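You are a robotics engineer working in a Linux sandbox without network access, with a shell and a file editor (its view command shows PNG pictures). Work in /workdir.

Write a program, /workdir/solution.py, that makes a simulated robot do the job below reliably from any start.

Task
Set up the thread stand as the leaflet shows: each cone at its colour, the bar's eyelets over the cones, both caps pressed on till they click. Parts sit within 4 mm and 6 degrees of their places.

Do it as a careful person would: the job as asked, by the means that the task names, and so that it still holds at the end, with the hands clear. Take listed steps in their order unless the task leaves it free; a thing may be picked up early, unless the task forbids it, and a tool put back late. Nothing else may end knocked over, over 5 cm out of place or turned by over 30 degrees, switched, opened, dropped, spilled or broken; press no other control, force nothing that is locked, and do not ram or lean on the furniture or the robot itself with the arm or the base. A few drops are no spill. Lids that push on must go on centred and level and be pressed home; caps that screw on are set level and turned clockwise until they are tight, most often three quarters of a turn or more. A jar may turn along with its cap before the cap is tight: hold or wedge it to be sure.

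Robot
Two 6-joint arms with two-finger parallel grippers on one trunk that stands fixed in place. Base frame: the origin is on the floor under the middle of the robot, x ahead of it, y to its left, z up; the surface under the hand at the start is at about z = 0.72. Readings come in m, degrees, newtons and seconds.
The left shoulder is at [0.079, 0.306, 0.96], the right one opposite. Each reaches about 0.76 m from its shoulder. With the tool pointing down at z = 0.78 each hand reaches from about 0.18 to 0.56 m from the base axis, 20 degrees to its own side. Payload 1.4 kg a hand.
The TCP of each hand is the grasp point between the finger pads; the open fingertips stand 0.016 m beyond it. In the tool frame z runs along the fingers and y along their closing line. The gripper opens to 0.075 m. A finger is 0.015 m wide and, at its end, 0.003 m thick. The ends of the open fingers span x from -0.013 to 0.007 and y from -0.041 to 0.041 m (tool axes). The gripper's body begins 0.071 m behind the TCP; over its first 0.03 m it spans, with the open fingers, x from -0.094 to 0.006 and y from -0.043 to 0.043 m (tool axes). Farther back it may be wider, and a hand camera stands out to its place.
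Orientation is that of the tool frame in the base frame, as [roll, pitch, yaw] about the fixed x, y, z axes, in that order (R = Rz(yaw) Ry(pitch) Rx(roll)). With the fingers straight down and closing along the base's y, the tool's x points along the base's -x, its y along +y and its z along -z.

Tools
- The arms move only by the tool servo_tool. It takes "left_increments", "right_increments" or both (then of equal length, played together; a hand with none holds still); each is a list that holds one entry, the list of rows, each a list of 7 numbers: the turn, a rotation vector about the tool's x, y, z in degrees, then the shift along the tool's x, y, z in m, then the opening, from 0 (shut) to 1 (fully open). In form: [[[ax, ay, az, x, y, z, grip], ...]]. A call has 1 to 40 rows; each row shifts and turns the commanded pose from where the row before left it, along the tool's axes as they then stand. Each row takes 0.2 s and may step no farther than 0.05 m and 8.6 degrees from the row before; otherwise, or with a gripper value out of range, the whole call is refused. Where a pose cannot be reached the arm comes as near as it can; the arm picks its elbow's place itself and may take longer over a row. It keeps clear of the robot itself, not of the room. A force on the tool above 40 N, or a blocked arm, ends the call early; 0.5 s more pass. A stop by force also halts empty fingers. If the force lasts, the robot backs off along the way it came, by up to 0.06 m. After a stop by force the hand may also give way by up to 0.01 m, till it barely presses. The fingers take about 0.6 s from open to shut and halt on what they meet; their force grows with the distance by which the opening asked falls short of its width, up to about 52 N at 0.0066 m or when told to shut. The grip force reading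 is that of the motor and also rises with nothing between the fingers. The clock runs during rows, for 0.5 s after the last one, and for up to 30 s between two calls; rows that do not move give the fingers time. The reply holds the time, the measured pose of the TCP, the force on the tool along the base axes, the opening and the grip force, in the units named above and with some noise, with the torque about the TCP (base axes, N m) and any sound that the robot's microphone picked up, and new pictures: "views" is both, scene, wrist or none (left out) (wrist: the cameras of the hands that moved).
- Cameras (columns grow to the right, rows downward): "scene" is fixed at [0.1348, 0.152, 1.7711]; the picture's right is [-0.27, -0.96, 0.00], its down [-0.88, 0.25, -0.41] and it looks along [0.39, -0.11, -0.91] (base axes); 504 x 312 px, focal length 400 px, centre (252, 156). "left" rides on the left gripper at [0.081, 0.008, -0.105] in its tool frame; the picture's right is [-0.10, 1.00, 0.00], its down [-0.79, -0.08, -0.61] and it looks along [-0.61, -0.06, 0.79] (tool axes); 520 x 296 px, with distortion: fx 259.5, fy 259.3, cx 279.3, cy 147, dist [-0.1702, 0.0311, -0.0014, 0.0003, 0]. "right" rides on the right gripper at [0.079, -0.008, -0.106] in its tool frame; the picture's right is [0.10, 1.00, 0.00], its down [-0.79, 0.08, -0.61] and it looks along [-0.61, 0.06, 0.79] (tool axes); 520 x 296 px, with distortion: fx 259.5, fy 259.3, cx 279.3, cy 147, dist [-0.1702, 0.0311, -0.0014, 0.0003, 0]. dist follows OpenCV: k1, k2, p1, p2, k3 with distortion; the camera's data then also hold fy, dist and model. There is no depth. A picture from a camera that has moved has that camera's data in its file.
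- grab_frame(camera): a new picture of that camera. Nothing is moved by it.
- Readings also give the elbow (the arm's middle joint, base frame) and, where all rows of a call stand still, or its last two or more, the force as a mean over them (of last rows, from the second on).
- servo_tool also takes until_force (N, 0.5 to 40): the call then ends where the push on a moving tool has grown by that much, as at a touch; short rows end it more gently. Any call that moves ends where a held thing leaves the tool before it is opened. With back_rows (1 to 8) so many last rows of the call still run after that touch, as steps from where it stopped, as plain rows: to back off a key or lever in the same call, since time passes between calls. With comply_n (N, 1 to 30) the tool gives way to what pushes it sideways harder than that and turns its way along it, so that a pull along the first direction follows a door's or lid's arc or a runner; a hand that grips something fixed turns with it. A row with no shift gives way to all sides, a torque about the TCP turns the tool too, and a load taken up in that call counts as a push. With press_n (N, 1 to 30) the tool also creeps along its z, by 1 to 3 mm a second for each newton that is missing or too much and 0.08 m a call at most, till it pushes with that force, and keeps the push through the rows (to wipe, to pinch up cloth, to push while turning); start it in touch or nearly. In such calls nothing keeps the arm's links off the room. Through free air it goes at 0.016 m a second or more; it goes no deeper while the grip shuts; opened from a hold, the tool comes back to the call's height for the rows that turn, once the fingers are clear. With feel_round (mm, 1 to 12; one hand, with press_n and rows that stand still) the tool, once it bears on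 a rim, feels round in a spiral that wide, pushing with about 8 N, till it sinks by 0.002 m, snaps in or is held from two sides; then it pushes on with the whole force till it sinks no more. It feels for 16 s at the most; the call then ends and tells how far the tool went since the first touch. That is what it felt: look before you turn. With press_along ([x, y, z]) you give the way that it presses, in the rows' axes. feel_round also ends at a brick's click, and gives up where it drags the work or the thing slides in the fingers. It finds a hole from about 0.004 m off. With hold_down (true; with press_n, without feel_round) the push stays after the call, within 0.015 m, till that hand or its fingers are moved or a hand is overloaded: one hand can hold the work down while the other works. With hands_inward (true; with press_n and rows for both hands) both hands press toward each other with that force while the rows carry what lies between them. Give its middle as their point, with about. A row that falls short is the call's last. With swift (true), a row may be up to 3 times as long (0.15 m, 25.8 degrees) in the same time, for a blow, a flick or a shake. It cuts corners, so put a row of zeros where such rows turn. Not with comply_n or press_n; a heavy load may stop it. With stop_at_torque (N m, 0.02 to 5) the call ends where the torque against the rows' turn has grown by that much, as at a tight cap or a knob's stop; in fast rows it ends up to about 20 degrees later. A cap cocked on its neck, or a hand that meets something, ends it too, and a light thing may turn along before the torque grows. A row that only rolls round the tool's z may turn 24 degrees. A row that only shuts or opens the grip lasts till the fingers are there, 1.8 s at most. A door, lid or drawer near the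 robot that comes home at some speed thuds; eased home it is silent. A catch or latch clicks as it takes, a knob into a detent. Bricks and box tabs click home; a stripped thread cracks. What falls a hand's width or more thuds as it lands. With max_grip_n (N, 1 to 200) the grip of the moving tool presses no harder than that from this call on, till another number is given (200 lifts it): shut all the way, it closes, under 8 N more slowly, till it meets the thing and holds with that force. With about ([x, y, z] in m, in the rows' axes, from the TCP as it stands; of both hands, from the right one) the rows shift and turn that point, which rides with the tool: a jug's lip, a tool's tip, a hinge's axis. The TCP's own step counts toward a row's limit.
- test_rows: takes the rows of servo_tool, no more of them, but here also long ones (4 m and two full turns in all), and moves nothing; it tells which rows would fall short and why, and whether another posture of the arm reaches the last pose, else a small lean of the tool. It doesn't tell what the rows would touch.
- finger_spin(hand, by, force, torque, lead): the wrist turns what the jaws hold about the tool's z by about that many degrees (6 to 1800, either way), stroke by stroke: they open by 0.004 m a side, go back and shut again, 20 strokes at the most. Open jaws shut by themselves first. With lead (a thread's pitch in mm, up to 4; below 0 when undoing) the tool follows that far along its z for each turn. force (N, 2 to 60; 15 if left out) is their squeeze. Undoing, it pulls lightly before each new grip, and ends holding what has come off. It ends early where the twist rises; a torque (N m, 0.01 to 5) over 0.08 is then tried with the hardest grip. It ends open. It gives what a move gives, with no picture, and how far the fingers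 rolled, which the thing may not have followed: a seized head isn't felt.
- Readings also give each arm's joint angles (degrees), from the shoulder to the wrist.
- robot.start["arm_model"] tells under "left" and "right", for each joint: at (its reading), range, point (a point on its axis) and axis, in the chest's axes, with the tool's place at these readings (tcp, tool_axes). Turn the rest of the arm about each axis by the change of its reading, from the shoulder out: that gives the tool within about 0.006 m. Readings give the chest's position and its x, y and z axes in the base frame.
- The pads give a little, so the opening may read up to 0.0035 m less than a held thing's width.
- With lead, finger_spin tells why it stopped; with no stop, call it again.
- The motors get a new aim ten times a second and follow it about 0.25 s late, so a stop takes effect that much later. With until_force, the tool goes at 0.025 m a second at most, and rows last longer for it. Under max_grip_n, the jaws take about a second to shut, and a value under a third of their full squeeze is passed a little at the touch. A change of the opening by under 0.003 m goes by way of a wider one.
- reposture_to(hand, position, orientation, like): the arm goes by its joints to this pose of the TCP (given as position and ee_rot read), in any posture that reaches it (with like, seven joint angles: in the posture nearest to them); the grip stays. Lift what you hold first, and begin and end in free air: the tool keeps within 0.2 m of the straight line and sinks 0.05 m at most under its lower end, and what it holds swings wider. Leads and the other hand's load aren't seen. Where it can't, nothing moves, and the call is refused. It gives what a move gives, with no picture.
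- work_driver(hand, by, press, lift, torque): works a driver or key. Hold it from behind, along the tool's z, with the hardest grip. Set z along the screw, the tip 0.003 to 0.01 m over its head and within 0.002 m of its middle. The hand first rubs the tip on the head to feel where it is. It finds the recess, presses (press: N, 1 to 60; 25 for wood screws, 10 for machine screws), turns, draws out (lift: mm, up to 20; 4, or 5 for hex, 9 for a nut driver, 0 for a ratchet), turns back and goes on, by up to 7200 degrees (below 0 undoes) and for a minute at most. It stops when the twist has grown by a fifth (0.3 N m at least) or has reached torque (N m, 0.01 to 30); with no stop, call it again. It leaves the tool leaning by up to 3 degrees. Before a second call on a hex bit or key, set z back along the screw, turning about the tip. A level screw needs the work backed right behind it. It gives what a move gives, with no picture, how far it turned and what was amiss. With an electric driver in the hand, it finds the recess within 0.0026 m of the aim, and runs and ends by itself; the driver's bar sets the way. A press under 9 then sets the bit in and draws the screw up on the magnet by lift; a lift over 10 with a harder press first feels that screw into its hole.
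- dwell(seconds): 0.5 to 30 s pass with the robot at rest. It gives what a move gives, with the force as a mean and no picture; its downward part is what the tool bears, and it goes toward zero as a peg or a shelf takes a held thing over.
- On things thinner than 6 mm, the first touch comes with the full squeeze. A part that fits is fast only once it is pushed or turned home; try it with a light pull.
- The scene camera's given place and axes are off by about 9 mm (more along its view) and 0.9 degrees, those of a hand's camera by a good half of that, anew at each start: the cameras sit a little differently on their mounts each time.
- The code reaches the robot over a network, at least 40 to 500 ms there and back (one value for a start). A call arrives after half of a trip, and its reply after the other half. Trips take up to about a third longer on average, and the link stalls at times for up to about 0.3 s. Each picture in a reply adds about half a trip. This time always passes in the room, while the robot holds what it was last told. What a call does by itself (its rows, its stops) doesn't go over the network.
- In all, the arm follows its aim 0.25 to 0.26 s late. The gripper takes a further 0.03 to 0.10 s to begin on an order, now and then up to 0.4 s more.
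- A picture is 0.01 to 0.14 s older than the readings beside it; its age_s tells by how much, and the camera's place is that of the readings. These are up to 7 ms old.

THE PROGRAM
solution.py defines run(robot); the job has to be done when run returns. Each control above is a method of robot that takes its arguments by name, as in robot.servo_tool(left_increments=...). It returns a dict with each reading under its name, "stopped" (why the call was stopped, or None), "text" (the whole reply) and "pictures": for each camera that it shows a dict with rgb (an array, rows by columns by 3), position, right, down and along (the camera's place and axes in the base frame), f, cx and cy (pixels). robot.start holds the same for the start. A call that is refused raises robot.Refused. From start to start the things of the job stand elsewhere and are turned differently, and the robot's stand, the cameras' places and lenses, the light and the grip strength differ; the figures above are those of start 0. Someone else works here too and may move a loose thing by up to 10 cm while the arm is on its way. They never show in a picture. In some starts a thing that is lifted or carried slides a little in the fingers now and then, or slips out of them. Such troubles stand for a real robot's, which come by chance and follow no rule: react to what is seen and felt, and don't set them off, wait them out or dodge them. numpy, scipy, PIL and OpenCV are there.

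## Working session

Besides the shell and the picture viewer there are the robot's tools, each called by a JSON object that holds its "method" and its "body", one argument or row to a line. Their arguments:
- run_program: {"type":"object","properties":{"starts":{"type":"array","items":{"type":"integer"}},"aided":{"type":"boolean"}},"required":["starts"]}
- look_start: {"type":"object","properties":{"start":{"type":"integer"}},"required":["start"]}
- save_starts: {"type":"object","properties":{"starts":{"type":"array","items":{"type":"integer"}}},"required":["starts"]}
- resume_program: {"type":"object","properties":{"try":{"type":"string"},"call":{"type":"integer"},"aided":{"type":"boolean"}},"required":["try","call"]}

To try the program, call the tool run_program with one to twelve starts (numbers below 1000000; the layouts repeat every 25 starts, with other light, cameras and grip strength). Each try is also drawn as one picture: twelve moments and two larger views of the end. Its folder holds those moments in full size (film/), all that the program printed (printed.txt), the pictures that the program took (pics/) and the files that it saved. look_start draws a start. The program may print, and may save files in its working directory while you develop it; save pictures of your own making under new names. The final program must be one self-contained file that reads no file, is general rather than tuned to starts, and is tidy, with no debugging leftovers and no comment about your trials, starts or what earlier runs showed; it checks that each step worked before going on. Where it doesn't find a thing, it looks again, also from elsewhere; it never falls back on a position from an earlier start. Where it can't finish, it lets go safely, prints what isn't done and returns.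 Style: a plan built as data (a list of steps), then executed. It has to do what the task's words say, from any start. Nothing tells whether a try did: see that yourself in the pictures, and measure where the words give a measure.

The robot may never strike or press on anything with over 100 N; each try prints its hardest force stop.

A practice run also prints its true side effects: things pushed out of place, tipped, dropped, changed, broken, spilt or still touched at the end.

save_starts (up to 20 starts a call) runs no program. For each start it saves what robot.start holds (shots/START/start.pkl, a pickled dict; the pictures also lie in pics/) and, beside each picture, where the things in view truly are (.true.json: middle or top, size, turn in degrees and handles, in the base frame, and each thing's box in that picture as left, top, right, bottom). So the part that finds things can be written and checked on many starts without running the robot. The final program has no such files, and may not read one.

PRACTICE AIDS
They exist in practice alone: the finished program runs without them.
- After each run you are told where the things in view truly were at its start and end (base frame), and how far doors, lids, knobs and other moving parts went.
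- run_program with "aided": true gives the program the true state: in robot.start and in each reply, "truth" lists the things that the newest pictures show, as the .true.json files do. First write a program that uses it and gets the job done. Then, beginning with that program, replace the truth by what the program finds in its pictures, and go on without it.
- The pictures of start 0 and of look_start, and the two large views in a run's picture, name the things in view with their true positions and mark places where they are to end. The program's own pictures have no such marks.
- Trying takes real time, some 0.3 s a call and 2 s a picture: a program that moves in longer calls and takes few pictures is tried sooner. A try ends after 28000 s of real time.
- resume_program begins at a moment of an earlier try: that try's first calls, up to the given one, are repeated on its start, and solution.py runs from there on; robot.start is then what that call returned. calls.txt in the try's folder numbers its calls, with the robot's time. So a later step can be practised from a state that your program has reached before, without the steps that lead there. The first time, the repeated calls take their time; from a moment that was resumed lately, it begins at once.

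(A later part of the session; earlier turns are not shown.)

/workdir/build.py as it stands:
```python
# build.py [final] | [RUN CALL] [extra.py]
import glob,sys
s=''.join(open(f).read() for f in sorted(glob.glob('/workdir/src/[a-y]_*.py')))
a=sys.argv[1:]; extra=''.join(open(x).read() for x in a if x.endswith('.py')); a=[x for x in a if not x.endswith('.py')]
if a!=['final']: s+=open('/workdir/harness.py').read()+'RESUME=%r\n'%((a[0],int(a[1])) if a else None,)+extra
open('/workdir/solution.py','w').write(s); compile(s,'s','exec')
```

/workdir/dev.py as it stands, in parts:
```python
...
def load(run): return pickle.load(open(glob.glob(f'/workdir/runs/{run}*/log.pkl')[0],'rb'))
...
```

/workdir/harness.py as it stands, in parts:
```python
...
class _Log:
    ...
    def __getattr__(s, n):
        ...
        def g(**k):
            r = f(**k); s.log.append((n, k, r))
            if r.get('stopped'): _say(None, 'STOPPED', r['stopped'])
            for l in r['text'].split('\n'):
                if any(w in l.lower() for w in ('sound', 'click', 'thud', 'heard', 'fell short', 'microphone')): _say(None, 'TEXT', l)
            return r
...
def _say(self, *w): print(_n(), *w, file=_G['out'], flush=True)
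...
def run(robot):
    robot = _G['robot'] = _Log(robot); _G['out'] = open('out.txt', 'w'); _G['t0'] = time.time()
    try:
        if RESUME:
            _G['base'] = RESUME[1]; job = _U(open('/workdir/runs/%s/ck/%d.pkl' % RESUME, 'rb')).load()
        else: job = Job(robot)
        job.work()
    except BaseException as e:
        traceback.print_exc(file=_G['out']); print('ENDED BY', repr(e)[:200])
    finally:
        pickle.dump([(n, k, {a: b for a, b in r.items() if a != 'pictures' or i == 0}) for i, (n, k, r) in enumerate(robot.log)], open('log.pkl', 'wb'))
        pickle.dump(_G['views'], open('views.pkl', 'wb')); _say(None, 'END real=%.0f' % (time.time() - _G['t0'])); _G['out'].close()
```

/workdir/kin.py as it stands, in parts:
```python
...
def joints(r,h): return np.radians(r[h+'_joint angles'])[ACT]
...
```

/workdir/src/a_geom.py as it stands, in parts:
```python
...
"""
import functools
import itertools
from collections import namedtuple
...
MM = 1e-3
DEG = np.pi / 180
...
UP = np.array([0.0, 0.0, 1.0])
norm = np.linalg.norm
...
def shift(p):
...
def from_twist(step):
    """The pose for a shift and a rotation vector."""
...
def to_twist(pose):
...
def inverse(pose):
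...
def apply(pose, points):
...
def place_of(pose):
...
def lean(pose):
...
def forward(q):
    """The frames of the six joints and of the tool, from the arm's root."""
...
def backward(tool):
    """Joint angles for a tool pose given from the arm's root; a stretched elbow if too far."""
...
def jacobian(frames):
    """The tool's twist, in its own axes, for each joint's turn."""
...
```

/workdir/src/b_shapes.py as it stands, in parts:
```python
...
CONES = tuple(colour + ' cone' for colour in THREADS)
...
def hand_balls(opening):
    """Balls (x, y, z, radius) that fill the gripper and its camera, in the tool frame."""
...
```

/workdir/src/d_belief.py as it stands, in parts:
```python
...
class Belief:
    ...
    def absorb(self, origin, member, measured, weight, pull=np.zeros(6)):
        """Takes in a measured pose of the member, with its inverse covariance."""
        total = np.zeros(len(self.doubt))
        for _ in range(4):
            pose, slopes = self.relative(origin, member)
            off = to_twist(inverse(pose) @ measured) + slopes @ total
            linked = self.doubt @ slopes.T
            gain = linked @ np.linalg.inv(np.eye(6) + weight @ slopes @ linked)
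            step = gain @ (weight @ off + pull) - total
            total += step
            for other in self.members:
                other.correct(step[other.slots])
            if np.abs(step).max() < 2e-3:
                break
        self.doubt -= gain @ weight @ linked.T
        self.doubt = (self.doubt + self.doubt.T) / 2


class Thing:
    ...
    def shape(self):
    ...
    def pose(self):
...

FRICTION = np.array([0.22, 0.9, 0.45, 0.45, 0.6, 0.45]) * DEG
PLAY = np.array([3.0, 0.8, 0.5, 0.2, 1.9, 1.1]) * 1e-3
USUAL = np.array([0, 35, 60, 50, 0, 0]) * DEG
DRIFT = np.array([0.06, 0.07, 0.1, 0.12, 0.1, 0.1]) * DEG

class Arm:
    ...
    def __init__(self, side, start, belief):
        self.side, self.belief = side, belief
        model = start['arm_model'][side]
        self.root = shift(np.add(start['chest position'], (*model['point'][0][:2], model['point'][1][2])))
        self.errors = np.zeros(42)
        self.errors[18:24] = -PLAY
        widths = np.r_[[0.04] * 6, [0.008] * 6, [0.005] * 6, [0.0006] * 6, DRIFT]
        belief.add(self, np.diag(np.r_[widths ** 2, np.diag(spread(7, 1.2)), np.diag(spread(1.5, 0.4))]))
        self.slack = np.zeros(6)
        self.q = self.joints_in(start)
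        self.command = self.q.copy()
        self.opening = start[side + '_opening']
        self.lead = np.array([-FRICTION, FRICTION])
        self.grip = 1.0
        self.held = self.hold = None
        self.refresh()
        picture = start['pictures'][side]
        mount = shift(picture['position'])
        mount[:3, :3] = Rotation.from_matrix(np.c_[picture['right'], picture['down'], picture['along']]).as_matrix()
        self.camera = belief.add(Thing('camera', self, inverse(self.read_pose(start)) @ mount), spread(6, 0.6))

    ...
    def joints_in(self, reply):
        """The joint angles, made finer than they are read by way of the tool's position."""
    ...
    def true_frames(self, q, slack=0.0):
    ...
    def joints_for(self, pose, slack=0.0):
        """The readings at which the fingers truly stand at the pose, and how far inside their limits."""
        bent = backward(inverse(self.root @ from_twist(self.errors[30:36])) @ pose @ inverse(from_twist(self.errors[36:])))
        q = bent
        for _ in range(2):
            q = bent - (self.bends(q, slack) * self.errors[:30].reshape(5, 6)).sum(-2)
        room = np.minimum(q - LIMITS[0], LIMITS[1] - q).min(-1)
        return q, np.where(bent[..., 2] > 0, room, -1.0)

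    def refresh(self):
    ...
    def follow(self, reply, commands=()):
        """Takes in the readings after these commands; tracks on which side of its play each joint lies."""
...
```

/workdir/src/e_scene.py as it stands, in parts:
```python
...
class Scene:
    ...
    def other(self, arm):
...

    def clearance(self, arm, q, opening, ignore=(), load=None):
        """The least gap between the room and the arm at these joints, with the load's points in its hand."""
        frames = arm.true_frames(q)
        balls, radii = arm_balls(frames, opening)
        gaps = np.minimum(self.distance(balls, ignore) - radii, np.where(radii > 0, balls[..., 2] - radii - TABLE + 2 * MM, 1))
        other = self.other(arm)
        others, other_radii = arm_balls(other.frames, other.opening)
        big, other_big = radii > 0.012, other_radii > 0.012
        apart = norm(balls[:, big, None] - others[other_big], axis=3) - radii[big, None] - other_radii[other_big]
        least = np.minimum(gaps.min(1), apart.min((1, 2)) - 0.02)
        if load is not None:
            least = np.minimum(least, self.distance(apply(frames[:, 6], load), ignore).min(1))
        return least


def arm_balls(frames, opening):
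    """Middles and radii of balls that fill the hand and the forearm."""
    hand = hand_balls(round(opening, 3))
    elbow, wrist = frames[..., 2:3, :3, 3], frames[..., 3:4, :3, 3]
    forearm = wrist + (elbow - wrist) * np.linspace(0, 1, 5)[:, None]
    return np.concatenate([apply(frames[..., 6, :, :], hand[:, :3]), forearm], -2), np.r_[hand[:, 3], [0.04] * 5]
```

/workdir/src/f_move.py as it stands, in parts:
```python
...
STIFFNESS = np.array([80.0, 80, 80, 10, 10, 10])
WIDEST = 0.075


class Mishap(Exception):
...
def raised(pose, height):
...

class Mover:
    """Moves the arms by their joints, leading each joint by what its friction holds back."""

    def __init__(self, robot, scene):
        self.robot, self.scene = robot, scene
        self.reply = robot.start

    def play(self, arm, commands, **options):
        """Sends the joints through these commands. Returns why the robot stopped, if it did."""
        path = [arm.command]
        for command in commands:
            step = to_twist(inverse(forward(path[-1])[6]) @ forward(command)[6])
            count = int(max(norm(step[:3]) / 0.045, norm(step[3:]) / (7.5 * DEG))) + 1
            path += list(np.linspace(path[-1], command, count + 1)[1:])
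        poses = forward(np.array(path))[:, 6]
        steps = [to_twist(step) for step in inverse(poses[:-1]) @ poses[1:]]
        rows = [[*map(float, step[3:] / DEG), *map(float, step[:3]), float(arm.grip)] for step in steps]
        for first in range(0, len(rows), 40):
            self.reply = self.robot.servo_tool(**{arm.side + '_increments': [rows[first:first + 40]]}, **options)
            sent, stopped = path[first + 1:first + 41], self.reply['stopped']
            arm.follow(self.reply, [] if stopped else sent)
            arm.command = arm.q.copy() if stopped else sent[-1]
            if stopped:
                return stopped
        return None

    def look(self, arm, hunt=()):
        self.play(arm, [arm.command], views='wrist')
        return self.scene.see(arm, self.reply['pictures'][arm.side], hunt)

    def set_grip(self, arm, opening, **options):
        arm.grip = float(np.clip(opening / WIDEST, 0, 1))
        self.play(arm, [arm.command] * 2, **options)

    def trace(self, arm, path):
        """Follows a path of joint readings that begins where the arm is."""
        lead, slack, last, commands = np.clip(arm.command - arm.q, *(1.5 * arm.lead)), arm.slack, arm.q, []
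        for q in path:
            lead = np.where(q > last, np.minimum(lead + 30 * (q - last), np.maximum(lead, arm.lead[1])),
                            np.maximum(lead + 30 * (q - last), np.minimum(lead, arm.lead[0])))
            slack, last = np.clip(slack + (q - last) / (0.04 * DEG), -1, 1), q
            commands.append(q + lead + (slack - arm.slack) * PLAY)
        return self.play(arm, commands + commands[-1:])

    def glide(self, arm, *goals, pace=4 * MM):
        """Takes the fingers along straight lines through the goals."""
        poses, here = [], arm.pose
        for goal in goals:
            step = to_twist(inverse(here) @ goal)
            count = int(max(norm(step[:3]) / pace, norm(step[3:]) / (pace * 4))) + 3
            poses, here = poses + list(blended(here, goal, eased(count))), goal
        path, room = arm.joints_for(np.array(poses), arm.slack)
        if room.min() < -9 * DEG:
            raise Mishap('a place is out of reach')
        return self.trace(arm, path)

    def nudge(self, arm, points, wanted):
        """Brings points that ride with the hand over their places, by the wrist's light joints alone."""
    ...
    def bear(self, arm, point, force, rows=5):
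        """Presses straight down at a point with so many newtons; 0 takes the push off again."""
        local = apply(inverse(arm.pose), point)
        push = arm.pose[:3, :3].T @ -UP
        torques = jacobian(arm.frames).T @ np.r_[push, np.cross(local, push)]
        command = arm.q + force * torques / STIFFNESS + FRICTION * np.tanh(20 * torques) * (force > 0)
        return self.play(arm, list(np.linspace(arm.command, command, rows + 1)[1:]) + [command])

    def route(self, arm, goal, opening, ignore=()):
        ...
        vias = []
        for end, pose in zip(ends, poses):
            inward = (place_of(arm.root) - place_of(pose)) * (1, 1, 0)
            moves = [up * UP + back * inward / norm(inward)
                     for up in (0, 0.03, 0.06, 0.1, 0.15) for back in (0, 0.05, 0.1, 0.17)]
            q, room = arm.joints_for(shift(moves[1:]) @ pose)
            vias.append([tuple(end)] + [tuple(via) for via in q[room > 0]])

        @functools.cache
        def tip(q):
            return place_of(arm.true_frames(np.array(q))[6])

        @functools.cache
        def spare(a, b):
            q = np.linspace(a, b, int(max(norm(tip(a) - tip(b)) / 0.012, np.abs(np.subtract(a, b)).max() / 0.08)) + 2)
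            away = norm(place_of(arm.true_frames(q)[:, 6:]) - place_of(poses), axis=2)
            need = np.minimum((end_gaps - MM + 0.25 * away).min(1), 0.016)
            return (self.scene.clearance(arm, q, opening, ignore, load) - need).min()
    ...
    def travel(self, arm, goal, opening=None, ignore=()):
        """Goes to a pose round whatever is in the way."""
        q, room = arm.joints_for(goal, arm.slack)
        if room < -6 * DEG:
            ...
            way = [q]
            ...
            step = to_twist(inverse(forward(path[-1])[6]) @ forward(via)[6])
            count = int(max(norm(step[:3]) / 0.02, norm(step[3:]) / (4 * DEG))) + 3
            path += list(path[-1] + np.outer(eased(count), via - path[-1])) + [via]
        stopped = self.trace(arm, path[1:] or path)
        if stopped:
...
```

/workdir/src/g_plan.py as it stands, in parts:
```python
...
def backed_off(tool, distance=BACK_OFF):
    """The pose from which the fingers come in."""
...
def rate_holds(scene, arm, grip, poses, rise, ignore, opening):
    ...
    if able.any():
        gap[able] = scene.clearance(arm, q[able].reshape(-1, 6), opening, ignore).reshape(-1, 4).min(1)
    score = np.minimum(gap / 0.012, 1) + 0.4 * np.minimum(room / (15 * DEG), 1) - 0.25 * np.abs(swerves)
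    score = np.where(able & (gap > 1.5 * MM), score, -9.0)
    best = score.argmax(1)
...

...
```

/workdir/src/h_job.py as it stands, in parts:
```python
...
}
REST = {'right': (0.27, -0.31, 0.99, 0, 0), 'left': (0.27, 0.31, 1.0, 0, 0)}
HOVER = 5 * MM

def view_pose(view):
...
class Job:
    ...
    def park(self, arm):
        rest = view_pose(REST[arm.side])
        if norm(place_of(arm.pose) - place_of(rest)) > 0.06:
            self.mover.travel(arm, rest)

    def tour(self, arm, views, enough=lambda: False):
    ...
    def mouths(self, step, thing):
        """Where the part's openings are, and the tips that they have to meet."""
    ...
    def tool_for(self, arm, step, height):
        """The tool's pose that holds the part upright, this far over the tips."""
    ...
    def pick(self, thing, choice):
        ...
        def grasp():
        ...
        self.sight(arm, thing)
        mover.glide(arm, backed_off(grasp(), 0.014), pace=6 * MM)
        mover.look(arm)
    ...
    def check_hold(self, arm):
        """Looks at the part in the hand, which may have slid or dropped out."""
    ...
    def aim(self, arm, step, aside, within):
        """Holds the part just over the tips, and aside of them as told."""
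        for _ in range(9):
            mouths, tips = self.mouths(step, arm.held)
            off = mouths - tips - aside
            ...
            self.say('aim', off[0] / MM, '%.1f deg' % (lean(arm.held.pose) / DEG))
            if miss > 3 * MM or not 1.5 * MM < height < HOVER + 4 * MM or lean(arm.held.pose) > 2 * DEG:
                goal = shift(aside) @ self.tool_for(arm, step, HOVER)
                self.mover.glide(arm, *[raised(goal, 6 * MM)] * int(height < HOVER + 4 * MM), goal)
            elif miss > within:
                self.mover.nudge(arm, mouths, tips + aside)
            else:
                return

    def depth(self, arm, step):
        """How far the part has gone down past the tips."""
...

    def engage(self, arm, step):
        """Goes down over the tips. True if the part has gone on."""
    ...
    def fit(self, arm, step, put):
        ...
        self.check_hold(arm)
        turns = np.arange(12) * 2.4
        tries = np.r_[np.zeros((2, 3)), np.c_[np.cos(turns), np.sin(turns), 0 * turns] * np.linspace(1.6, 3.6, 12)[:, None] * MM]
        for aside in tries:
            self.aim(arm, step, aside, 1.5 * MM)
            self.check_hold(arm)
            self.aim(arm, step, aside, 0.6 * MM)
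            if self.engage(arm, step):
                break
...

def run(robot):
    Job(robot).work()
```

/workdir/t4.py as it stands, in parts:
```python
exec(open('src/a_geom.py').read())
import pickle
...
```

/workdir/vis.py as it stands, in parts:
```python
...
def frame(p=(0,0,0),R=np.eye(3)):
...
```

```bash
cd /workdir && cat > ck.py <<'E'
exec(open("/workdir/dev.py").read())
class _U(pickle.Unpickler):
    def persistent_load(s, i): return None if i == 'robot' else globals()[i[6:]]
def ck(run,n): return _U(open(glob.glob(f'/workdir/runs/{run}*/ck/{n}.pkl')[0],'rb')).load()
E
cat > t14.py <<'E'
exec(open("ck.py").read())
J=ck('011',232); S=J.scene; L=load('011'); r,l=S.arms
q=r.joints_in(L[233][2]); b,ra=arm_balls(r.true_frames(q),.06); o,ro=arm_balls(l.frames,.075)
d=norm(b[:,None]-o,axis=2)-ra[:,None]-ro; i,j=np.unravel_index(d.argmin(),d.shape); print(d.min(),i,len(b),b[i],o[j],ra[i],ro[j])
big=(ra>.012)[:,None]&(ro>.012); print(d[big].min())
print(r.errors.reshape(7,6)/DEG)
for t in S.things: print(t.kind,place_of(t.pose)*1e3,to_twist(t.local)*U if t.seat else '')
E
python t14.py
```

```text
0.04828112363713423 6 86 [0.33 0.25 0.94] [0.32 0.25 1.  ] 0.014 0.0
0.11486788916570666
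[[ 0.2  -0.31 -0.48  1.76 -1.45 -0.27]
 [-0.03  0.04  0.03 -0.29  0.01 -0.02]
 [ 0.    0.04  0.11  0.05  0.01  0.  ]
 [-0.16 -0.03 -0.02 -0.   -0.09 -0.01]
 [ 0.    0.09 -0.   -0.08  0.01  0.03]
 [-0.07 -0.05 -0.12 -0.22 -0.08  0.05]
 [-0.03 -0.01 -0.06  0.18 -0.09  0.01]]
base [495.6   24.66 720.33] 
leaflet [583.09  25.62 720.35] 
walls [495.6   24.66 720.33] 
pad [494.03 136.96 733.23] [ -0.33 112.32  12.83   0.42  -0.43  45.  ]
pad [496.44 -87.55 733.23] [  -0.38 -112.2    12.97    0.15   -0.36   24.79]
holder [494.04 136.42 740.96] [ -0.32 111.79  20.57   0.09   0.66  43.73]
holder [494.16  61.71 741.13] [-1.02 37.08 20.78  0.36  0.19 38.03]
holder [494.93 -13.24 741.47] [ -1.08 -37.88  21.17  -0.18   0.56  32.73]
holder [496.23 -88.37 741.37] [  -0.6  -113.02   21.11    0.01   -0.05   25.09]
white cone [385.7  284.74 719.91] 
bar [401.54 107.04 719.87] 
cap [ 590.95 -328.19  719.66] 
pad [494.01  62.06 733.19] [-1.17 37.42 12.84  0.23 -0.5  39.5 ]
pad [494.91 -12.76 733.21] [ -1.09 -37.4   12.91   0.14  -0.29  32.57]
cap [ 350.81 -228.74  719.77] 
blue cone [483.38 291.16 719.7 ] 
red cone [499.01 422.64 719.82] 
rack [602.82 333.16 719.37] 
mast [599.26 297.74 723.73] 
mast [606.46 368.96 723.7 ] 
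brown cone [341.27 371.69 720.01] 
```

```bash
cd /workdir && python - <<'E'
def sub(f,a,b):
    s=open('src/'+f).read(); assert s.count(a)==1,(f,a,s.count(a)); open('src/'+f,'w').write(s.replace(a,b))
sub('e_scene.py',"""        other = self.other(arm)
        others, other_radii = arm_balls(other.frames, other.opening)
        big, other_big = radii > 0.012, other_radii > 0.012
        apart = norm(balls[:, big, None] - others[other_big], axis=3) - radii[big, None] - other_radii[other_big]
        least = np.minimum(gaps.min(1), apart.min((1, 2)) - 0.02)
""","""        own, other = arm_balls(frames)[0], arm_balls(self.other(arm).frames)
        apart = norm(own[:, :, None] - other[0], axis=3) - other[1][:, None] - other[1]
        least = np.minimum(gaps.min(1), apart.min((1, 2)) - 0.035)
""")
sub('e_scene.py','''def arm_balls(frames, opening):
    """Middles and radii of balls that fill the hand and the forearm."""
    hand = hand_balls(round(opening, 3))
''','''def arm_balls(frames, opening=None):
    """Middles and radii of balls that fill the hand and the forearm; a few coarse ones if no opening is told."""
    hand = COARSE_HAND if opening is None else hand_balls(round(opening, 3))
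''')
sub('b_shapes.py','''@functools.cache
def hand_shape(''','''COARSE_HAND = np.array([(0, 0, -10, 42), (-40, 0, -70, 65), (-44, 0, -150, 50), (80, 0, -106, 25)]) * MM


@functools.cache
def hand_shape(''')
sub('d_belief.py',"FRICTION = np.array([0.22, 0.9, 0.45, 0.45, 0.6, 0.45]) * DEG","FRICTION = np.array([0.28, 0.8, 0.6, 0.6, 0.48, 0.33]) * DEG")
sub('f_move.py',"""            sent, stopped = path[first + 1:first + 41], self.reply['stopped']
            arm.follow(self.reply, [] if stopped else sent)
            arm.command = arm.q.copy() if stopped else sent[-1]
            if stopped:
                return stopped
        return None
""","""            sent, stopped = path[first + 1:first + 41], self.reply['stopped']
            if not stopped and 'out of reach' in self.reply['text']:
                self.anchor(arm)
                stopped = 'a place is out of reach'
            arm.follow(self.reply, [] if stopped else sent)
            arm.command = arm.q.copy() if stopped else sent[-1]
            if stopped:
                return stopped
        return None

    def anchor(self, arm):
        \"\"\"Makes the pose that the arm has its commanded one.\"\"\"
        position, orientation, like = (self.reply[f'{arm.side}_{name}'] for name in ('position', 'ee_rot', 'joint angles'))
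        with contextlib.suppress(self.robot.Refused):
            self.reply = self.robot.reposture_to(hand=arm.side, position=position, orientation=orientation, like=like)
""")
sub('a_geom.py',"import functools\n","import contextlib\nimport functools\n")
sub('f_move.py',"""        return self.play(arm, commands + commands[-1:])

    def glide(self, arm, *goals, pace=4 * MM):
        \"\"\"Takes the fingers along straight lines through the goals.\"\"\"
""","""        last_stretch = path[-1] - np.array([arm.q] + list(path))[-12:]
        stopped = self.play(arm, commands + commands[-1:])
        if free and not stopped:
            for side, way in enumerate((-1, 1)):
                steady = (np.diff(way * last_stretch, axis=0) < 1e-6).all(0) & (way * last_stretch[0] > 2 * DEG)
                arm.lead[side] += 0.15 * steady * np.clip(arm.command - arm.q - arm.lead[side], -DEG, DEG)
        return stopped

    def glide(self, arm, *goals, pace=4 * MM, free=False):
        \"\"\"Takes the fingers along straight lines through the goals.\"\"\"
""")
sub('f_move.py',"""    def trace(self, arm, path):
        \"\"\"Follows a path of joint readings that begins where the arm is.\"\"\"""","""    def trace(self, arm, path, free):
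        \"\"\"Follows a path of joint readings that begins where the arm is; in free air it learns the joints' lag.\"\"\"""")
sub('f_move.py',"        return self.trace(arm, path)\n","        return self.trace(arm, path, free)\n")
sub('f_move.py',"self.trace(arm, path[1:] or path)","self.trace(arm, path[1:] or path, True)")
sub('f_move.py',"count = int(max(norm(step[:3]) / 0.02, norm(step[3:]) / (4 * DEG))) + 3","count = int(max(norm(step[:3]) / 0.028, norm(step[3:]) / (4.7 * DEG))) + 3")
sub('g_plan.py',"""    score = np.minimum(gap / 0.012, 1) + 0.4 * np.minimum(room / (15 * DEG), 1) - 0.25 * np.abs(swerves)
""","""    across = np.maximum(-np.sign(arm.root[1, 3]) * q[..., 0, 0] - 35 * DEG, 0)
    score = np.minimum(gap / 0.012, 1) + 0.4 * np.minimum(room / (15 * DEG), 1) - 0.25 * np.abs(swerves) - 5 * across ** 2
""")
sub('h_job.py',"""        for _ in range(9):
            mouths, tips""","""        for _ in range(4):
            mouths, tips""")
sub('h_job.py',"""            if miss > 3 * MM or not 1.5 * MM < height < HOVER + 4 * MM or lean(arm.held.pose) > 2 * DEG:
                goal = shift(aside) @ self.tool_for(arm, step, HOVER)
                self.mover.glide(arm, *[raised(goal, 6 * MM)] * int(height < HOVER + 4 * MM), goal)
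            elif miss > within:
                self.mover.nudge(arm, mouths, tips + aside)
            else:
                return
""","""            if miss < within and height < HOVER + 4 * MM and lean(arm.held.pose) < 2 * DEG:
                return
            goal = shift(aside) @ self.tool_for(arm, step, HOVER)
            self.mover.glide(arm, *[raised(goal, 10 * MM)] * int(height < HOVER + 6 * MM), goal, free=True)
""")
sub('h_job.py',"""            self.aim(arm, step, aside, 1.5 * MM)
            self.check_hold(arm)
            self.aim(arm, step, aside, 0.6 * MM)
""","""            self.aim(arm, step, aside, 2.5 * MM)
            self.check_hold(arm)
            self.aim(arm, step, aside, 1.3 * MM)
""")
sub('h_job.py',"""        for _ in range(2):
            self.mover.glide(arm, raised(arm.pose, self.depth(arm, step) - reach), pace=2 * MM)
""","""        for _ in range(2):
            self.mover.glide(arm, shift(aside) @ self.tool_for(arm, step, -reach), pace=2.5 * MM)
""")
sub('h_job.py',"def engage(self, arm, step):","def engage(self, arm, step, aside):")
sub('h_job.py',"if self.engage(arm, step):","if self.engage(arm, step, aside):")
sub('h_job.py',"mover.glide(arm, backed_off(grasp(), 0.014), pace=6 * MM)","mover.glide(arm, backed_off(grasp(), 0.014), pace=7 * MM, free=True)")
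E
python build.py 011_start25 232
```

```text
(no output)
```

{"method": "resume_program", "body": {
  "try": "011_start25",
  "call": 232
}}

```text
start 25: the program ran to its end; ended at 630 s after 24 calls; force stops 0; side effects: none; picture: runs/012_start25/film.png
truly, at the start (base frame, m): cone pad middle [0.54, -0.237, 0.724], turned 31.0 degrees; cone holder middle [0.47, -0.268, 0.735], turned 163.0 degrees; thread cone middle [0.498, 0.286, 0.767], turned 118.0 degrees; cone pad middle [0.445, -0.421, 0.724], turned 57.0 degrees; cone holder middle [0.391, -0.107, 0.735], turned 99.0 degrees; thread cone middle [0.357, 0.369, 0.767], turned 132.0 degrees; cone pad middle [0.35, -0.355, 0.724], turned -176.0 degrees; cone holder middle [0.54, -0.43, 0.735], turned -156.0 degrees; thread cone middle [0.401, 0.282, 0.767], turned -85.0 degrees; cone pad middle [0.689, -0.33, 0.724], turned 105.0 degrees; cone holder middle [0.52, -0.317, 0.735], turned -89.0 degrees; thread cone middle [0.515, 0.418, 0.767], turned 159.0 degrees; mast middle [0.622, 0.364, 0.817], turned -7.0 degrees; mast middle [0.614, 0.292, 0.817], turned -7.0 degrees; guide bar middle [0.389, 0.1, 0.726], turned -82.0 degrees; mast cap middle [0.36, -0.231, 0.728], turned 17.0 degrees
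truly, at the end (base frame, m): cone pad middle [0.507, 0.133, 0.738], turned 69.0 degrees; cone holder middle [0.507, 0.058, 0.757], turned -164.0 degrees; thread cone middle [0.498, 0.286, 0.767], turned 118.0 degrees; cone holder middle [0.507, 0.132, 0.757], turned 112.0 degrees; thread cone middle [0.357, 0.369, 0.767], turned 132.0 degrees; thread cone middle [0.508, -0.016, 0.789], turned -142.0 degrees; cone pad middle [0.507, -0.092, 0.738], turned 133.0 degrees; cone holder middle [0.507, -0.017, 0.757], turned -52.0 degrees; thread cone middle [0.515, 0.418, 0.767], turned 159.0 degrees; mast middle [0.622, 0.364, 0.817], turned -7.0 degrees; mast middle [0.614, 0.292, 0.817], turned -7.0 degrees; guide bar middle [0.389, 0.1, 0.726], turned -82.0 degrees; mast cap middle [0.36, -0.231, 0.728], turned 17.0 degrees; mast cap middle [0.599, -0.333, 0.728], turned -11.0 degrees; mast block middle [0.618, 0.328, 0.738], turned -97.0 degrees; iron middle [0.474, 0.569, 0.936], turned 0.0 degrees
ENDED BY Mishap('a place is out of reach')
```

```bash
cd /workdir && cat runs/012_start25/out.txt | cut -c1-200; python rl.py 012 254-256
```

```text
232 CHECKPOINT t=567 real=0
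232 == Step(part='cone', index=2, height=20.0, entry=61) True right (0, 0, 60) score 1.90 tilt 55 [0.39 0.28 0.72] az 88.8810946900373 33.356438055068175
237 grasp off [ 0.9  -1.07 -0.55]
238 opening 41.2
241 held True [ 0.52  0.26 -0.17  0.28 -0.49 -0.4 ]
243 held True [ 0.4   0.3  -0.1   0.31 -0.85 -0.41]
243 aim [-2.47 -2.67 12.98] 0.9 deg
244 aim [-1.06 -2.06  0.56] 0.8 deg
245 held True [ 0.36  0.3  -0.13  0.31 -0.8  -0.39]
245 aim [-1.72 -1.15  0.48] 0.8 deg
246 aim [-2.09 -1.59  0.58] 0.9 deg
247 aim [-2.6  -1.13 -0.75] 1.1 deg
248 aim [-1.95 -2.73 -0.62] 0.9 deg
250 engage 16.44058142198146 [ -1.6   -2.87 -16.44] [2.2, 1.7, 1.4]
251 lower [0.4  1.8  0.68]
254 seated True [ 0.02  0.62  0.4   0.05  0.58 -0.  ]
254 CHECKPOINT t=623 real=62
254 == Step(part='cone', index=1, height=20.0, entry=61) True right (0, 0, 60) score -0.13 tilt 70 [0.34 0.37 0.72] az 75.2608147961907 11.760785254080849
Traceback (most recent call last):
  File "solution.py", line 1771, in run
    job.work()
    ~~~~~~~~^^
  File "solution.py", line 1717, in work
    self.advance(steps)
    ~~~~~~~~~~~~^^^^^^^
  File "solution.py", line 1705, in advance
    self.pick(thing, choice)
    ~~~~~~~~~^^^^^^^^^^^^^^^
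  File "solution.py", line 1536, in pick
    mover.travel(arm, backed_off(grasp()), gape(choice.grip))
    ~~~~~~~~~~~~^^^^^^^^^^^^^^^^^^^^^^^^^^^^^^^^^^^^^^^^^^^^^
  File "solution.py", line 1276, in travel
    raise Mishap(stopped)
<run_path>.Mishap: a place is out of reach
255 END real=69
254 t=623.1 right 1 rows {'views': 'wrist'} [0.4889, -0.02, 0.8355] [33.6, 31.7, 0.0, 117.0, -24.8, 91.6, 0.8] F [3.62, 1.8, -2.76] op 0.0532 0.1 []
255 t=630.1 right 29 rows {} [0.3382, 0.3319, 0.8329] [64.4, 64.3, 0.0, 69.5, -26.1, 81.4, -3.4] F [-4.2, -9.6, 1.7] op 0.0604 0.1 ['right hand out of reach, approached as far as the arm can: row 26 (row 26: the arm would meet the other arm; short by 0.009 m and 0.0 degrees)']Traceback (most recent call last):
  File "/workdir/rl.py", line 9, in <module>
    n,k,r=L[i-first]; s=[x[:-11] for x in k if x.endswith('_increments')][0]
          ~^^^^^^^^^
IndexError: list index out of range
```

```bash
cd /workdir && python - <<'E'
def sub(f,a,b):
    s=open('src/'+f).read(); assert s.count(a)==1,(f,a,s.count(a)); open('src/'+f,'w').write(s.replace(a,b))
sub('e_scene.py','''    def clearance(self, arm, q, opening, ignore=(), load=None):
        """The least gap between the room and the arm at these joints, with the load's points in its hand."""
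''','''    def clearance(self, arm, q, opening, ignore=(), load=None, alone=False):
        """The least gap round the arm at these joints, with the load's points in its hand; alone, the other arm rests."""
''')
sub('e_scene.py',"""        own, other = arm_balls(frames)[0], arm_balls(self.other(arm).frames)
""","""        own, other = arm_balls(frames)[0], arm_balls(self.other(arm).rest if alone else self.other(arm).frames)
""")
sub('g_plan.py',"q[able].reshape(-1, 6), opening, ignore)","q[able].reshape(-1, 6), opening, ignore, alone=True)")
sub('d_belief.py',"""        self.refresh()
        picture = start""","""        self.refresh()
        self.rest = self.true_frames(REST * (np.sign(self.root[1, 3]), 1, 1, 1, 1, 1))
        picture = start""")
sub('d_belief.py',"DRIFT = np.array","REST = np.array([8, -12, 95, 82, 0, 0]) * DEG\nDRIFT = np.array")
sub('h_job.py',"""        rest = view_pose(REST[arm.side])
        if norm(place_of(arm.pose) - place_of(rest)) > 0.06:
            self.mover.travel(arm, rest)
""","""        if norm(place_of(arm.pose) - place_of(arm.rest[6])) > 0.06:
            self.mover.travel(arm, arm.rest[6])
""")
sub('h_job.py',"REST = {'right': (0.27, -0.31, 0.99, 0, 0), 'left': (0.27, 0.31, 1.0, 0, 0)}\n","")
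s=open('harness.py').read()
s=s.replace("            r = f(**k); s.log.append((n, k, r))\n","            try: r = f(**k)\n            except s.Refused as e: _say(None, 'REFUSED', n, e); raise\n            s.log.append((n, k, r))\n")
s=s.replace("        else: job = Job(robot)\n","            _patch(job)\n        else: job = Job(robot)\n")
s=s.replace("def run(robot):","def _patch(job):\n    for a in job.scene.arms:\n        if not hasattr(a, 'rest'): a.rest = a.true_frames(REST * (np.sign(a.root[1, 3]), 1, 1, 1, 1, 1))\ndef run(robot):")
open('harness.py','w').write(s)
E
cat > t15.py <<'E'
exec(open("ck.py").read())
J=ck('011',232); a=J.scene.arms[1]
for R in ([8,-12,95,82,0,0],[8,-20,95,85,0,0],[8,-25,100,80,0,0]):
    f=a.true_frames(np.array(R)*DEG); print(place_of(f)[2:],np.arccos(-f[6,2,2])/DEG)
L=load('012'); a=J.scene.arms[0]; cmd=forward(a.command)[6]
for i,(n,k,r) in enumerate(L[1:],233):
    for row in k['right_increments'][0]: cmd=cmd@from_twist(np.r_[row[3:6],np.array(row[:3])*DEG])
    q=a.joints_in(r); F=forward(q); lag=backward(cmd)-q; u=jacobian(F).T@np.r_[F[6,2,:3],0,0,0]
    print(i,lag/DEG,u/STIFFNESS/DEG,r.get('right_mean force',r['right_wrist_force']))
E
python t15.py
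```

```text
[[0.02 0.29 1.22]
 [0.27 0.33 1.25]
 [0.28 0.33 1.17]
 [0.28 0.33 1.17]
 [0.28 0.33 1.  ]] 12.774985846502057
[[-0.02  0.29  1.21]
 [ 0.23  0.32  1.27]
 [ 0.25  0.33  1.2 ]
 [ 0.25  0.33  1.2 ]
 [ 0.26  0.33  1.03]] 17.825850003006
[[-0.04  0.28  1.2 ]
 [ 0.21  0.32  1.26]
 [ 0.23  0.32  1.19]
 [ 0.23  0.32  1.19]
 [ 0.26  0.33  1.02]] 22.784235481614267
233 [ 0.53  0.9  -0.12 -0.74 -0.17 -0.63] [ 0.   -0.45 -0.28 -0.89 -0.22 -0.01] [-5.47, -8.82, 1.71]
234 [ 0.52  0.88 -0.07 -0.77 -0.17 -0.64] [-0.   -0.45 -0.28 -0.89 -0.22 -0.01] [-4.85, -7.18, 0.91]
235 [ 0.5   1.03 -0.24  0.06  0.76  0.08] [ 0.   -0.46 -0.28 -0.89 -0.21 -0.  ] [-5.6, -7.6, 0.6]
236 [ 0.49  1.03 -0.24  0.06  0.76  0.07] [ 0.   -0.46 -0.28 -0.89 -0.21 -0.  ] [-5.44, -8.21, 1.4]
237 [ 0.48  1.25 -0.74  0.65  0.66 -0.38] [ 0.   -0.47 -0.29 -0.9  -0.21 -0.01] [-4.4, -8.1, 1.3]
238 [ 0.42  1.16 -0.68  0.62  0.69 -0.38] [ 0.   -0.47 -0.29 -0.9  -0.21 -0.01] [-3.85, -6.37, 1.25]
239 [ 0.42  1.14 -0.67  0.63  0.68 -0.38] [ 0.   -0.47 -0.29 -0.9  -0.21 -0.01] [-3.06, -5.33, 1.81]
240 [ 0.15 -2.04  0.08 -0.22  0.29 -0.42] [-0.   -0.47 -0.29 -0.87 -0.21 -0.  ] [-0.1, 0.9, -3.0]
241 [ 0.17 -2.03  0.09 -0.2   0.31 -0.42] [ 0.   -0.47 -0.29 -0.87 -0.21 -0.  ] [0.29, 0.54, -3.46]
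242 [ 0.22  0.55  0.42 -1.32  0.49  0.05] [-0.   -0.36 -0.27 -0.98  0.01 -0.  ] [0.76, 0.36, 2.48]
243 [ 0.21  0.54  0.41 -1.32  0.49  0.05] [ 0.   -0.36 -0.27 -0.98  0.01 -0.  ] [0.69, -0.21, 1.71]
244 [ 0.52  0.42  0.72 -1.55  0.75 -0.61] [-0.   -0.36 -0.27 -0.98  0.02 -0.  ] [1.0, -0.6, 1.4]
245 [ 0.52  0.42  0.71 -1.55  0.78 -0.58] [ 0.   -0.36 -0.27 -0.98  0.02 -0.  ] [0.58, -0.11, 1.74]
246 [ 0.34  0.5   0.65 -1.47  0.68 -0.3 ] [ 0.   -0.36 -0.27 -0.98  0.02 -0.01] [0.0, -0.5, 3.0]
247 [ 0.03  0.33  0.62 -1.36 -0.1   0.27] [-0.   -0.36 -0.27 -0.98  0.01 -0.  ] [0.0, 1.3, 2.1]
248 [ 0.34  0.46  0.32 -1.04  0.42 -0.34] [ 0.   -0.36 -0.27 -0.98  0.02 -0.01] [0.5, -0.2, 1.9]
249 [ 0.3   0.34  0.31 -0.84 -0.13  0.16] [-0.   -0.36 -0.27 -0.98  0.01 -0.  ] [0.3, -0.9, 1.8]
250 [-0.17  0.4   0.56 -1.36  0.39 -0.42] [ 0.   -0.36 -0.26 -0.98  0.02 -0.01] [2.2, 1.7, 1.4]
251 [ 0.31  0.87  0.82 -1.22 -0.37  0.29] [ 0.   -0.36 -0.24 -1.    0.01 -0.  ] [-0.3, -1.4, 2.9]
252 [ 0.34  0.91  0.83 -1.24 -0.51  0.3 ] [ 0.   -0.36 -0.25 -1.    0.02 -0.  ] [0.04, -0.57, 0.55]
253 [ 0.4  -1.2   0.57  0.88  0.38  0.2 ] [-0.   -0.35 -0.25 -1.    0.01 -0.  ] [2.7, 1.6, -2.5]
254 [ 0.4  -1.22  0.57  0.88  0.38  0.2 ] [ 0.   -0.35 -0.25 -1.    0.01 -0.  ] [3.62, 1.8, -2.76]
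255 [ 0.5   4.64 -8.    4.47  0.48  0.41] [-0.   -0.48 -0.31 -1.23 -0.04 -0.  ] [-4.2, -9.6, 1.7]
```

```bash
cd /workdir && cat > sub.py <<'E'
def sub(f,a,b):
    s=open('/workdir/src/'+f).read(); assert s.count(a)==1,(f,a,s.count(a)); open('/workdir/src/'+f,'w').write(s.replace(a,b))
E
python - <<'E'
from sub import sub
sub('f_move.py',"""        lead, slack, last, commands = np.clip(arm.command - arm.q, *(1.5 * arm.lead)), arm.slack, arm.q, []
        for q in path:
""","""        lead, slack, last, commands = np.clip(arm.command - arm.q - sag(arm, arm.q), *(1.5 * arm.lead)), arm.slack, arm.q, []
        for q in path:
""")
sub('f_move.py',"commands.append(q + lead + (slack","commands.append(q + lead + sag(arm, q) + (slack")
sub('f_move.py',"np.clip(arm.command - arm.q - arm.lead[side], -DEG, DEG)","np.clip(arm.command - arm.q - sag(arm, arm.q) - arm.lead[side], -DEG, DEG)")
sub('f_move.py','''class Mover:
''','''def torques_for(q, point, force):
    """The joint torques for an upward force at a point of the tool frame."""
    frames = forward(q)
    push = force * frames[6, 2, :3]
    return jacobian(frames).T @ np.r_[push, np.cross(point, push)]


def sag(arm, q):
    """How far the weight of the held part bends the joints."""
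    if arm.held is None:
        return 0
    return torques_for(q, apply(arm.held.local, arm.held.shape.middle), WEIGHTS.get(arm.held.kind, 0)) / STIFFNESS


class Mover:
''')
sub('f_move.py',"WIDEST = 0.075\n","WIDEST = 0.075\nWEIGHTS = {**dict.fromkeys(CONES, 0.55), 'mast': 0.5, 'bar': 0.5}\n")
sub('f_move.py',"""        local = apply(inverse(arm.pose), point)
        push = arm.pose[:3, :3].T @ -UP
        torques = jacobian(arm.frames).T @ np.r_[push, np.cross(local, push)]
""","""        torques = torques_for(arm.q, apply(inverse(arm.pose), point), -1)
""")
sub('h_job.py',"""            goal = shift(aside) @ self.tool_for(arm, step, HOVER)
            self.mover.glide(arm, *[raised(goal, 10 * MM)] * int(height < HOVER + 6 * MM), goal, free=True)
""","""            goal = shift(aside + self.trim) @ self.tool_for(arm, step, HOVER)
            self.mover.glide(arm, *[raised(goal, 10 * MM)] * int(height < HOVER + 6 * MM), goal, free=True)
            self.trim -= 0.5 * (np.subtract(*self.mouths(step, arm.held)).mean(0) - aside - HOVER * UP)
""")
sub('h_job.py',"self.mover.glide(arm, shift(aside) @ self.tool_for(arm, step, -reach), pace=2.5 * MM)","self.mover.glide(arm, shift(aside + self.trim) @ self.tool_for(arm, step, -reach), pace=2.5 * MM)")
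sub('h_job.py',"""        turns = np.arange(12) * 2.4
""","""        turns, self.trim = np.arange(12) * 2.4, np.zeros(3)
""")
E
python build.py 011_start25 232
```

```text
(no output)
```

{"method": "resume_program", "body": {
  "try": "011_start25",
  "call": 232
}}

```text
start 25: the program ran to its end; ended at 1208 s after 271 calls; force stops 0; side effects: none; picture: runs/013_start25/film.png
truly, at the start (base frame, m): cone pad middle [0.54, -0.237, 0.724], turned 31.0 degrees; cone holder middle [0.47, -0.268, 0.735], turned 163.0 degrees; thread cone middle [0.498, 0.286, 0.767], turned 118.0 degrees; cone pad middle [0.445, -0.421, 0.724], turned 57.0 degrees; cone holder middle [0.391, -0.107, 0.735], turned 99.0 degrees; thread cone middle [0.357, 0.369, 0.767], turned 132.0 degrees; cone pad middle [0.35, -0.355, 0.724], turned -176.0 degrees; cone holder middle [0.54, -0.43, 0.735], turned -156.0 degrees; thread cone middle [0.401, 0.282, 0.767], turned -85.0 degrees; cone pad middle [0.689, -0.33, 0.724], turned 105.0 degrees; cone holder middle [0.52, -0.317, 0.735], turned -89.0 degrees; thread cone middle [0.515, 0.418, 0.767], turned 159.0 degrees; mast middle [0.622, 0.364, 0.817], turned -7.0 degrees; mast middle [0.614, 0.292, 0.817], turned -7.0 degrees; guide bar middle [0.389, 0.1, 0.726], turned -82.0 degrees; mast cap middle [0.36, -0.231, 0.728], turned 17.0 degrees
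truly, at the end (base frame, m): cone pad middle [0.507, 0.133, 0.738], turned 69.0 degrees; thread cone middle [0.507, 0.133, 0.789], turned 98.0 degrees; cone pad middle [0.506, 0.058, 0.738], turned 114.0 degrees; thread cone middle [0.507, 0.056, 0.789], turned 88.0 degrees; cone pad middle [0.506, -0.017, 0.738], turned -133.0 degrees; thread cone middle [0.508, -0.017, 0.789], turned -118.0 degrees; cone pad middle [0.507, -0.092, 0.738], turned 133.0 degrees; thread cone middle [0.507, -0.093, 0.789], turned 110.0 degrees; mast middle [0.563, 0.095, 0.827], turned -45.0 degrees; mast middle [0.563, -0.055, 0.827], turned -44.0 degrees; guide bar middle [0.538, 0.02, 0.905], turned -90.0 degrees; mast cap middle [0.563, -0.055, 0.921], turned 29.0 degrees; mast cap middle [0.563, 0.095, 0.921], turned 32.0 degrees; iron heat dial middle [0.489, 0.57, 0.94], turned to 0.0 degrees (shut 0.0, open 270.0); iron middle [0.474, 0.569, 0.936], turned 0.0 degrees; mast block middle [0.617, 0.328, 0.738], turned -97.0 degrees
truly, parts that move: iron heat dial turns from 0 (shut) to 270 (open) degrees: 0 at the start, 0 to 0 on the way, 0 at the end
```

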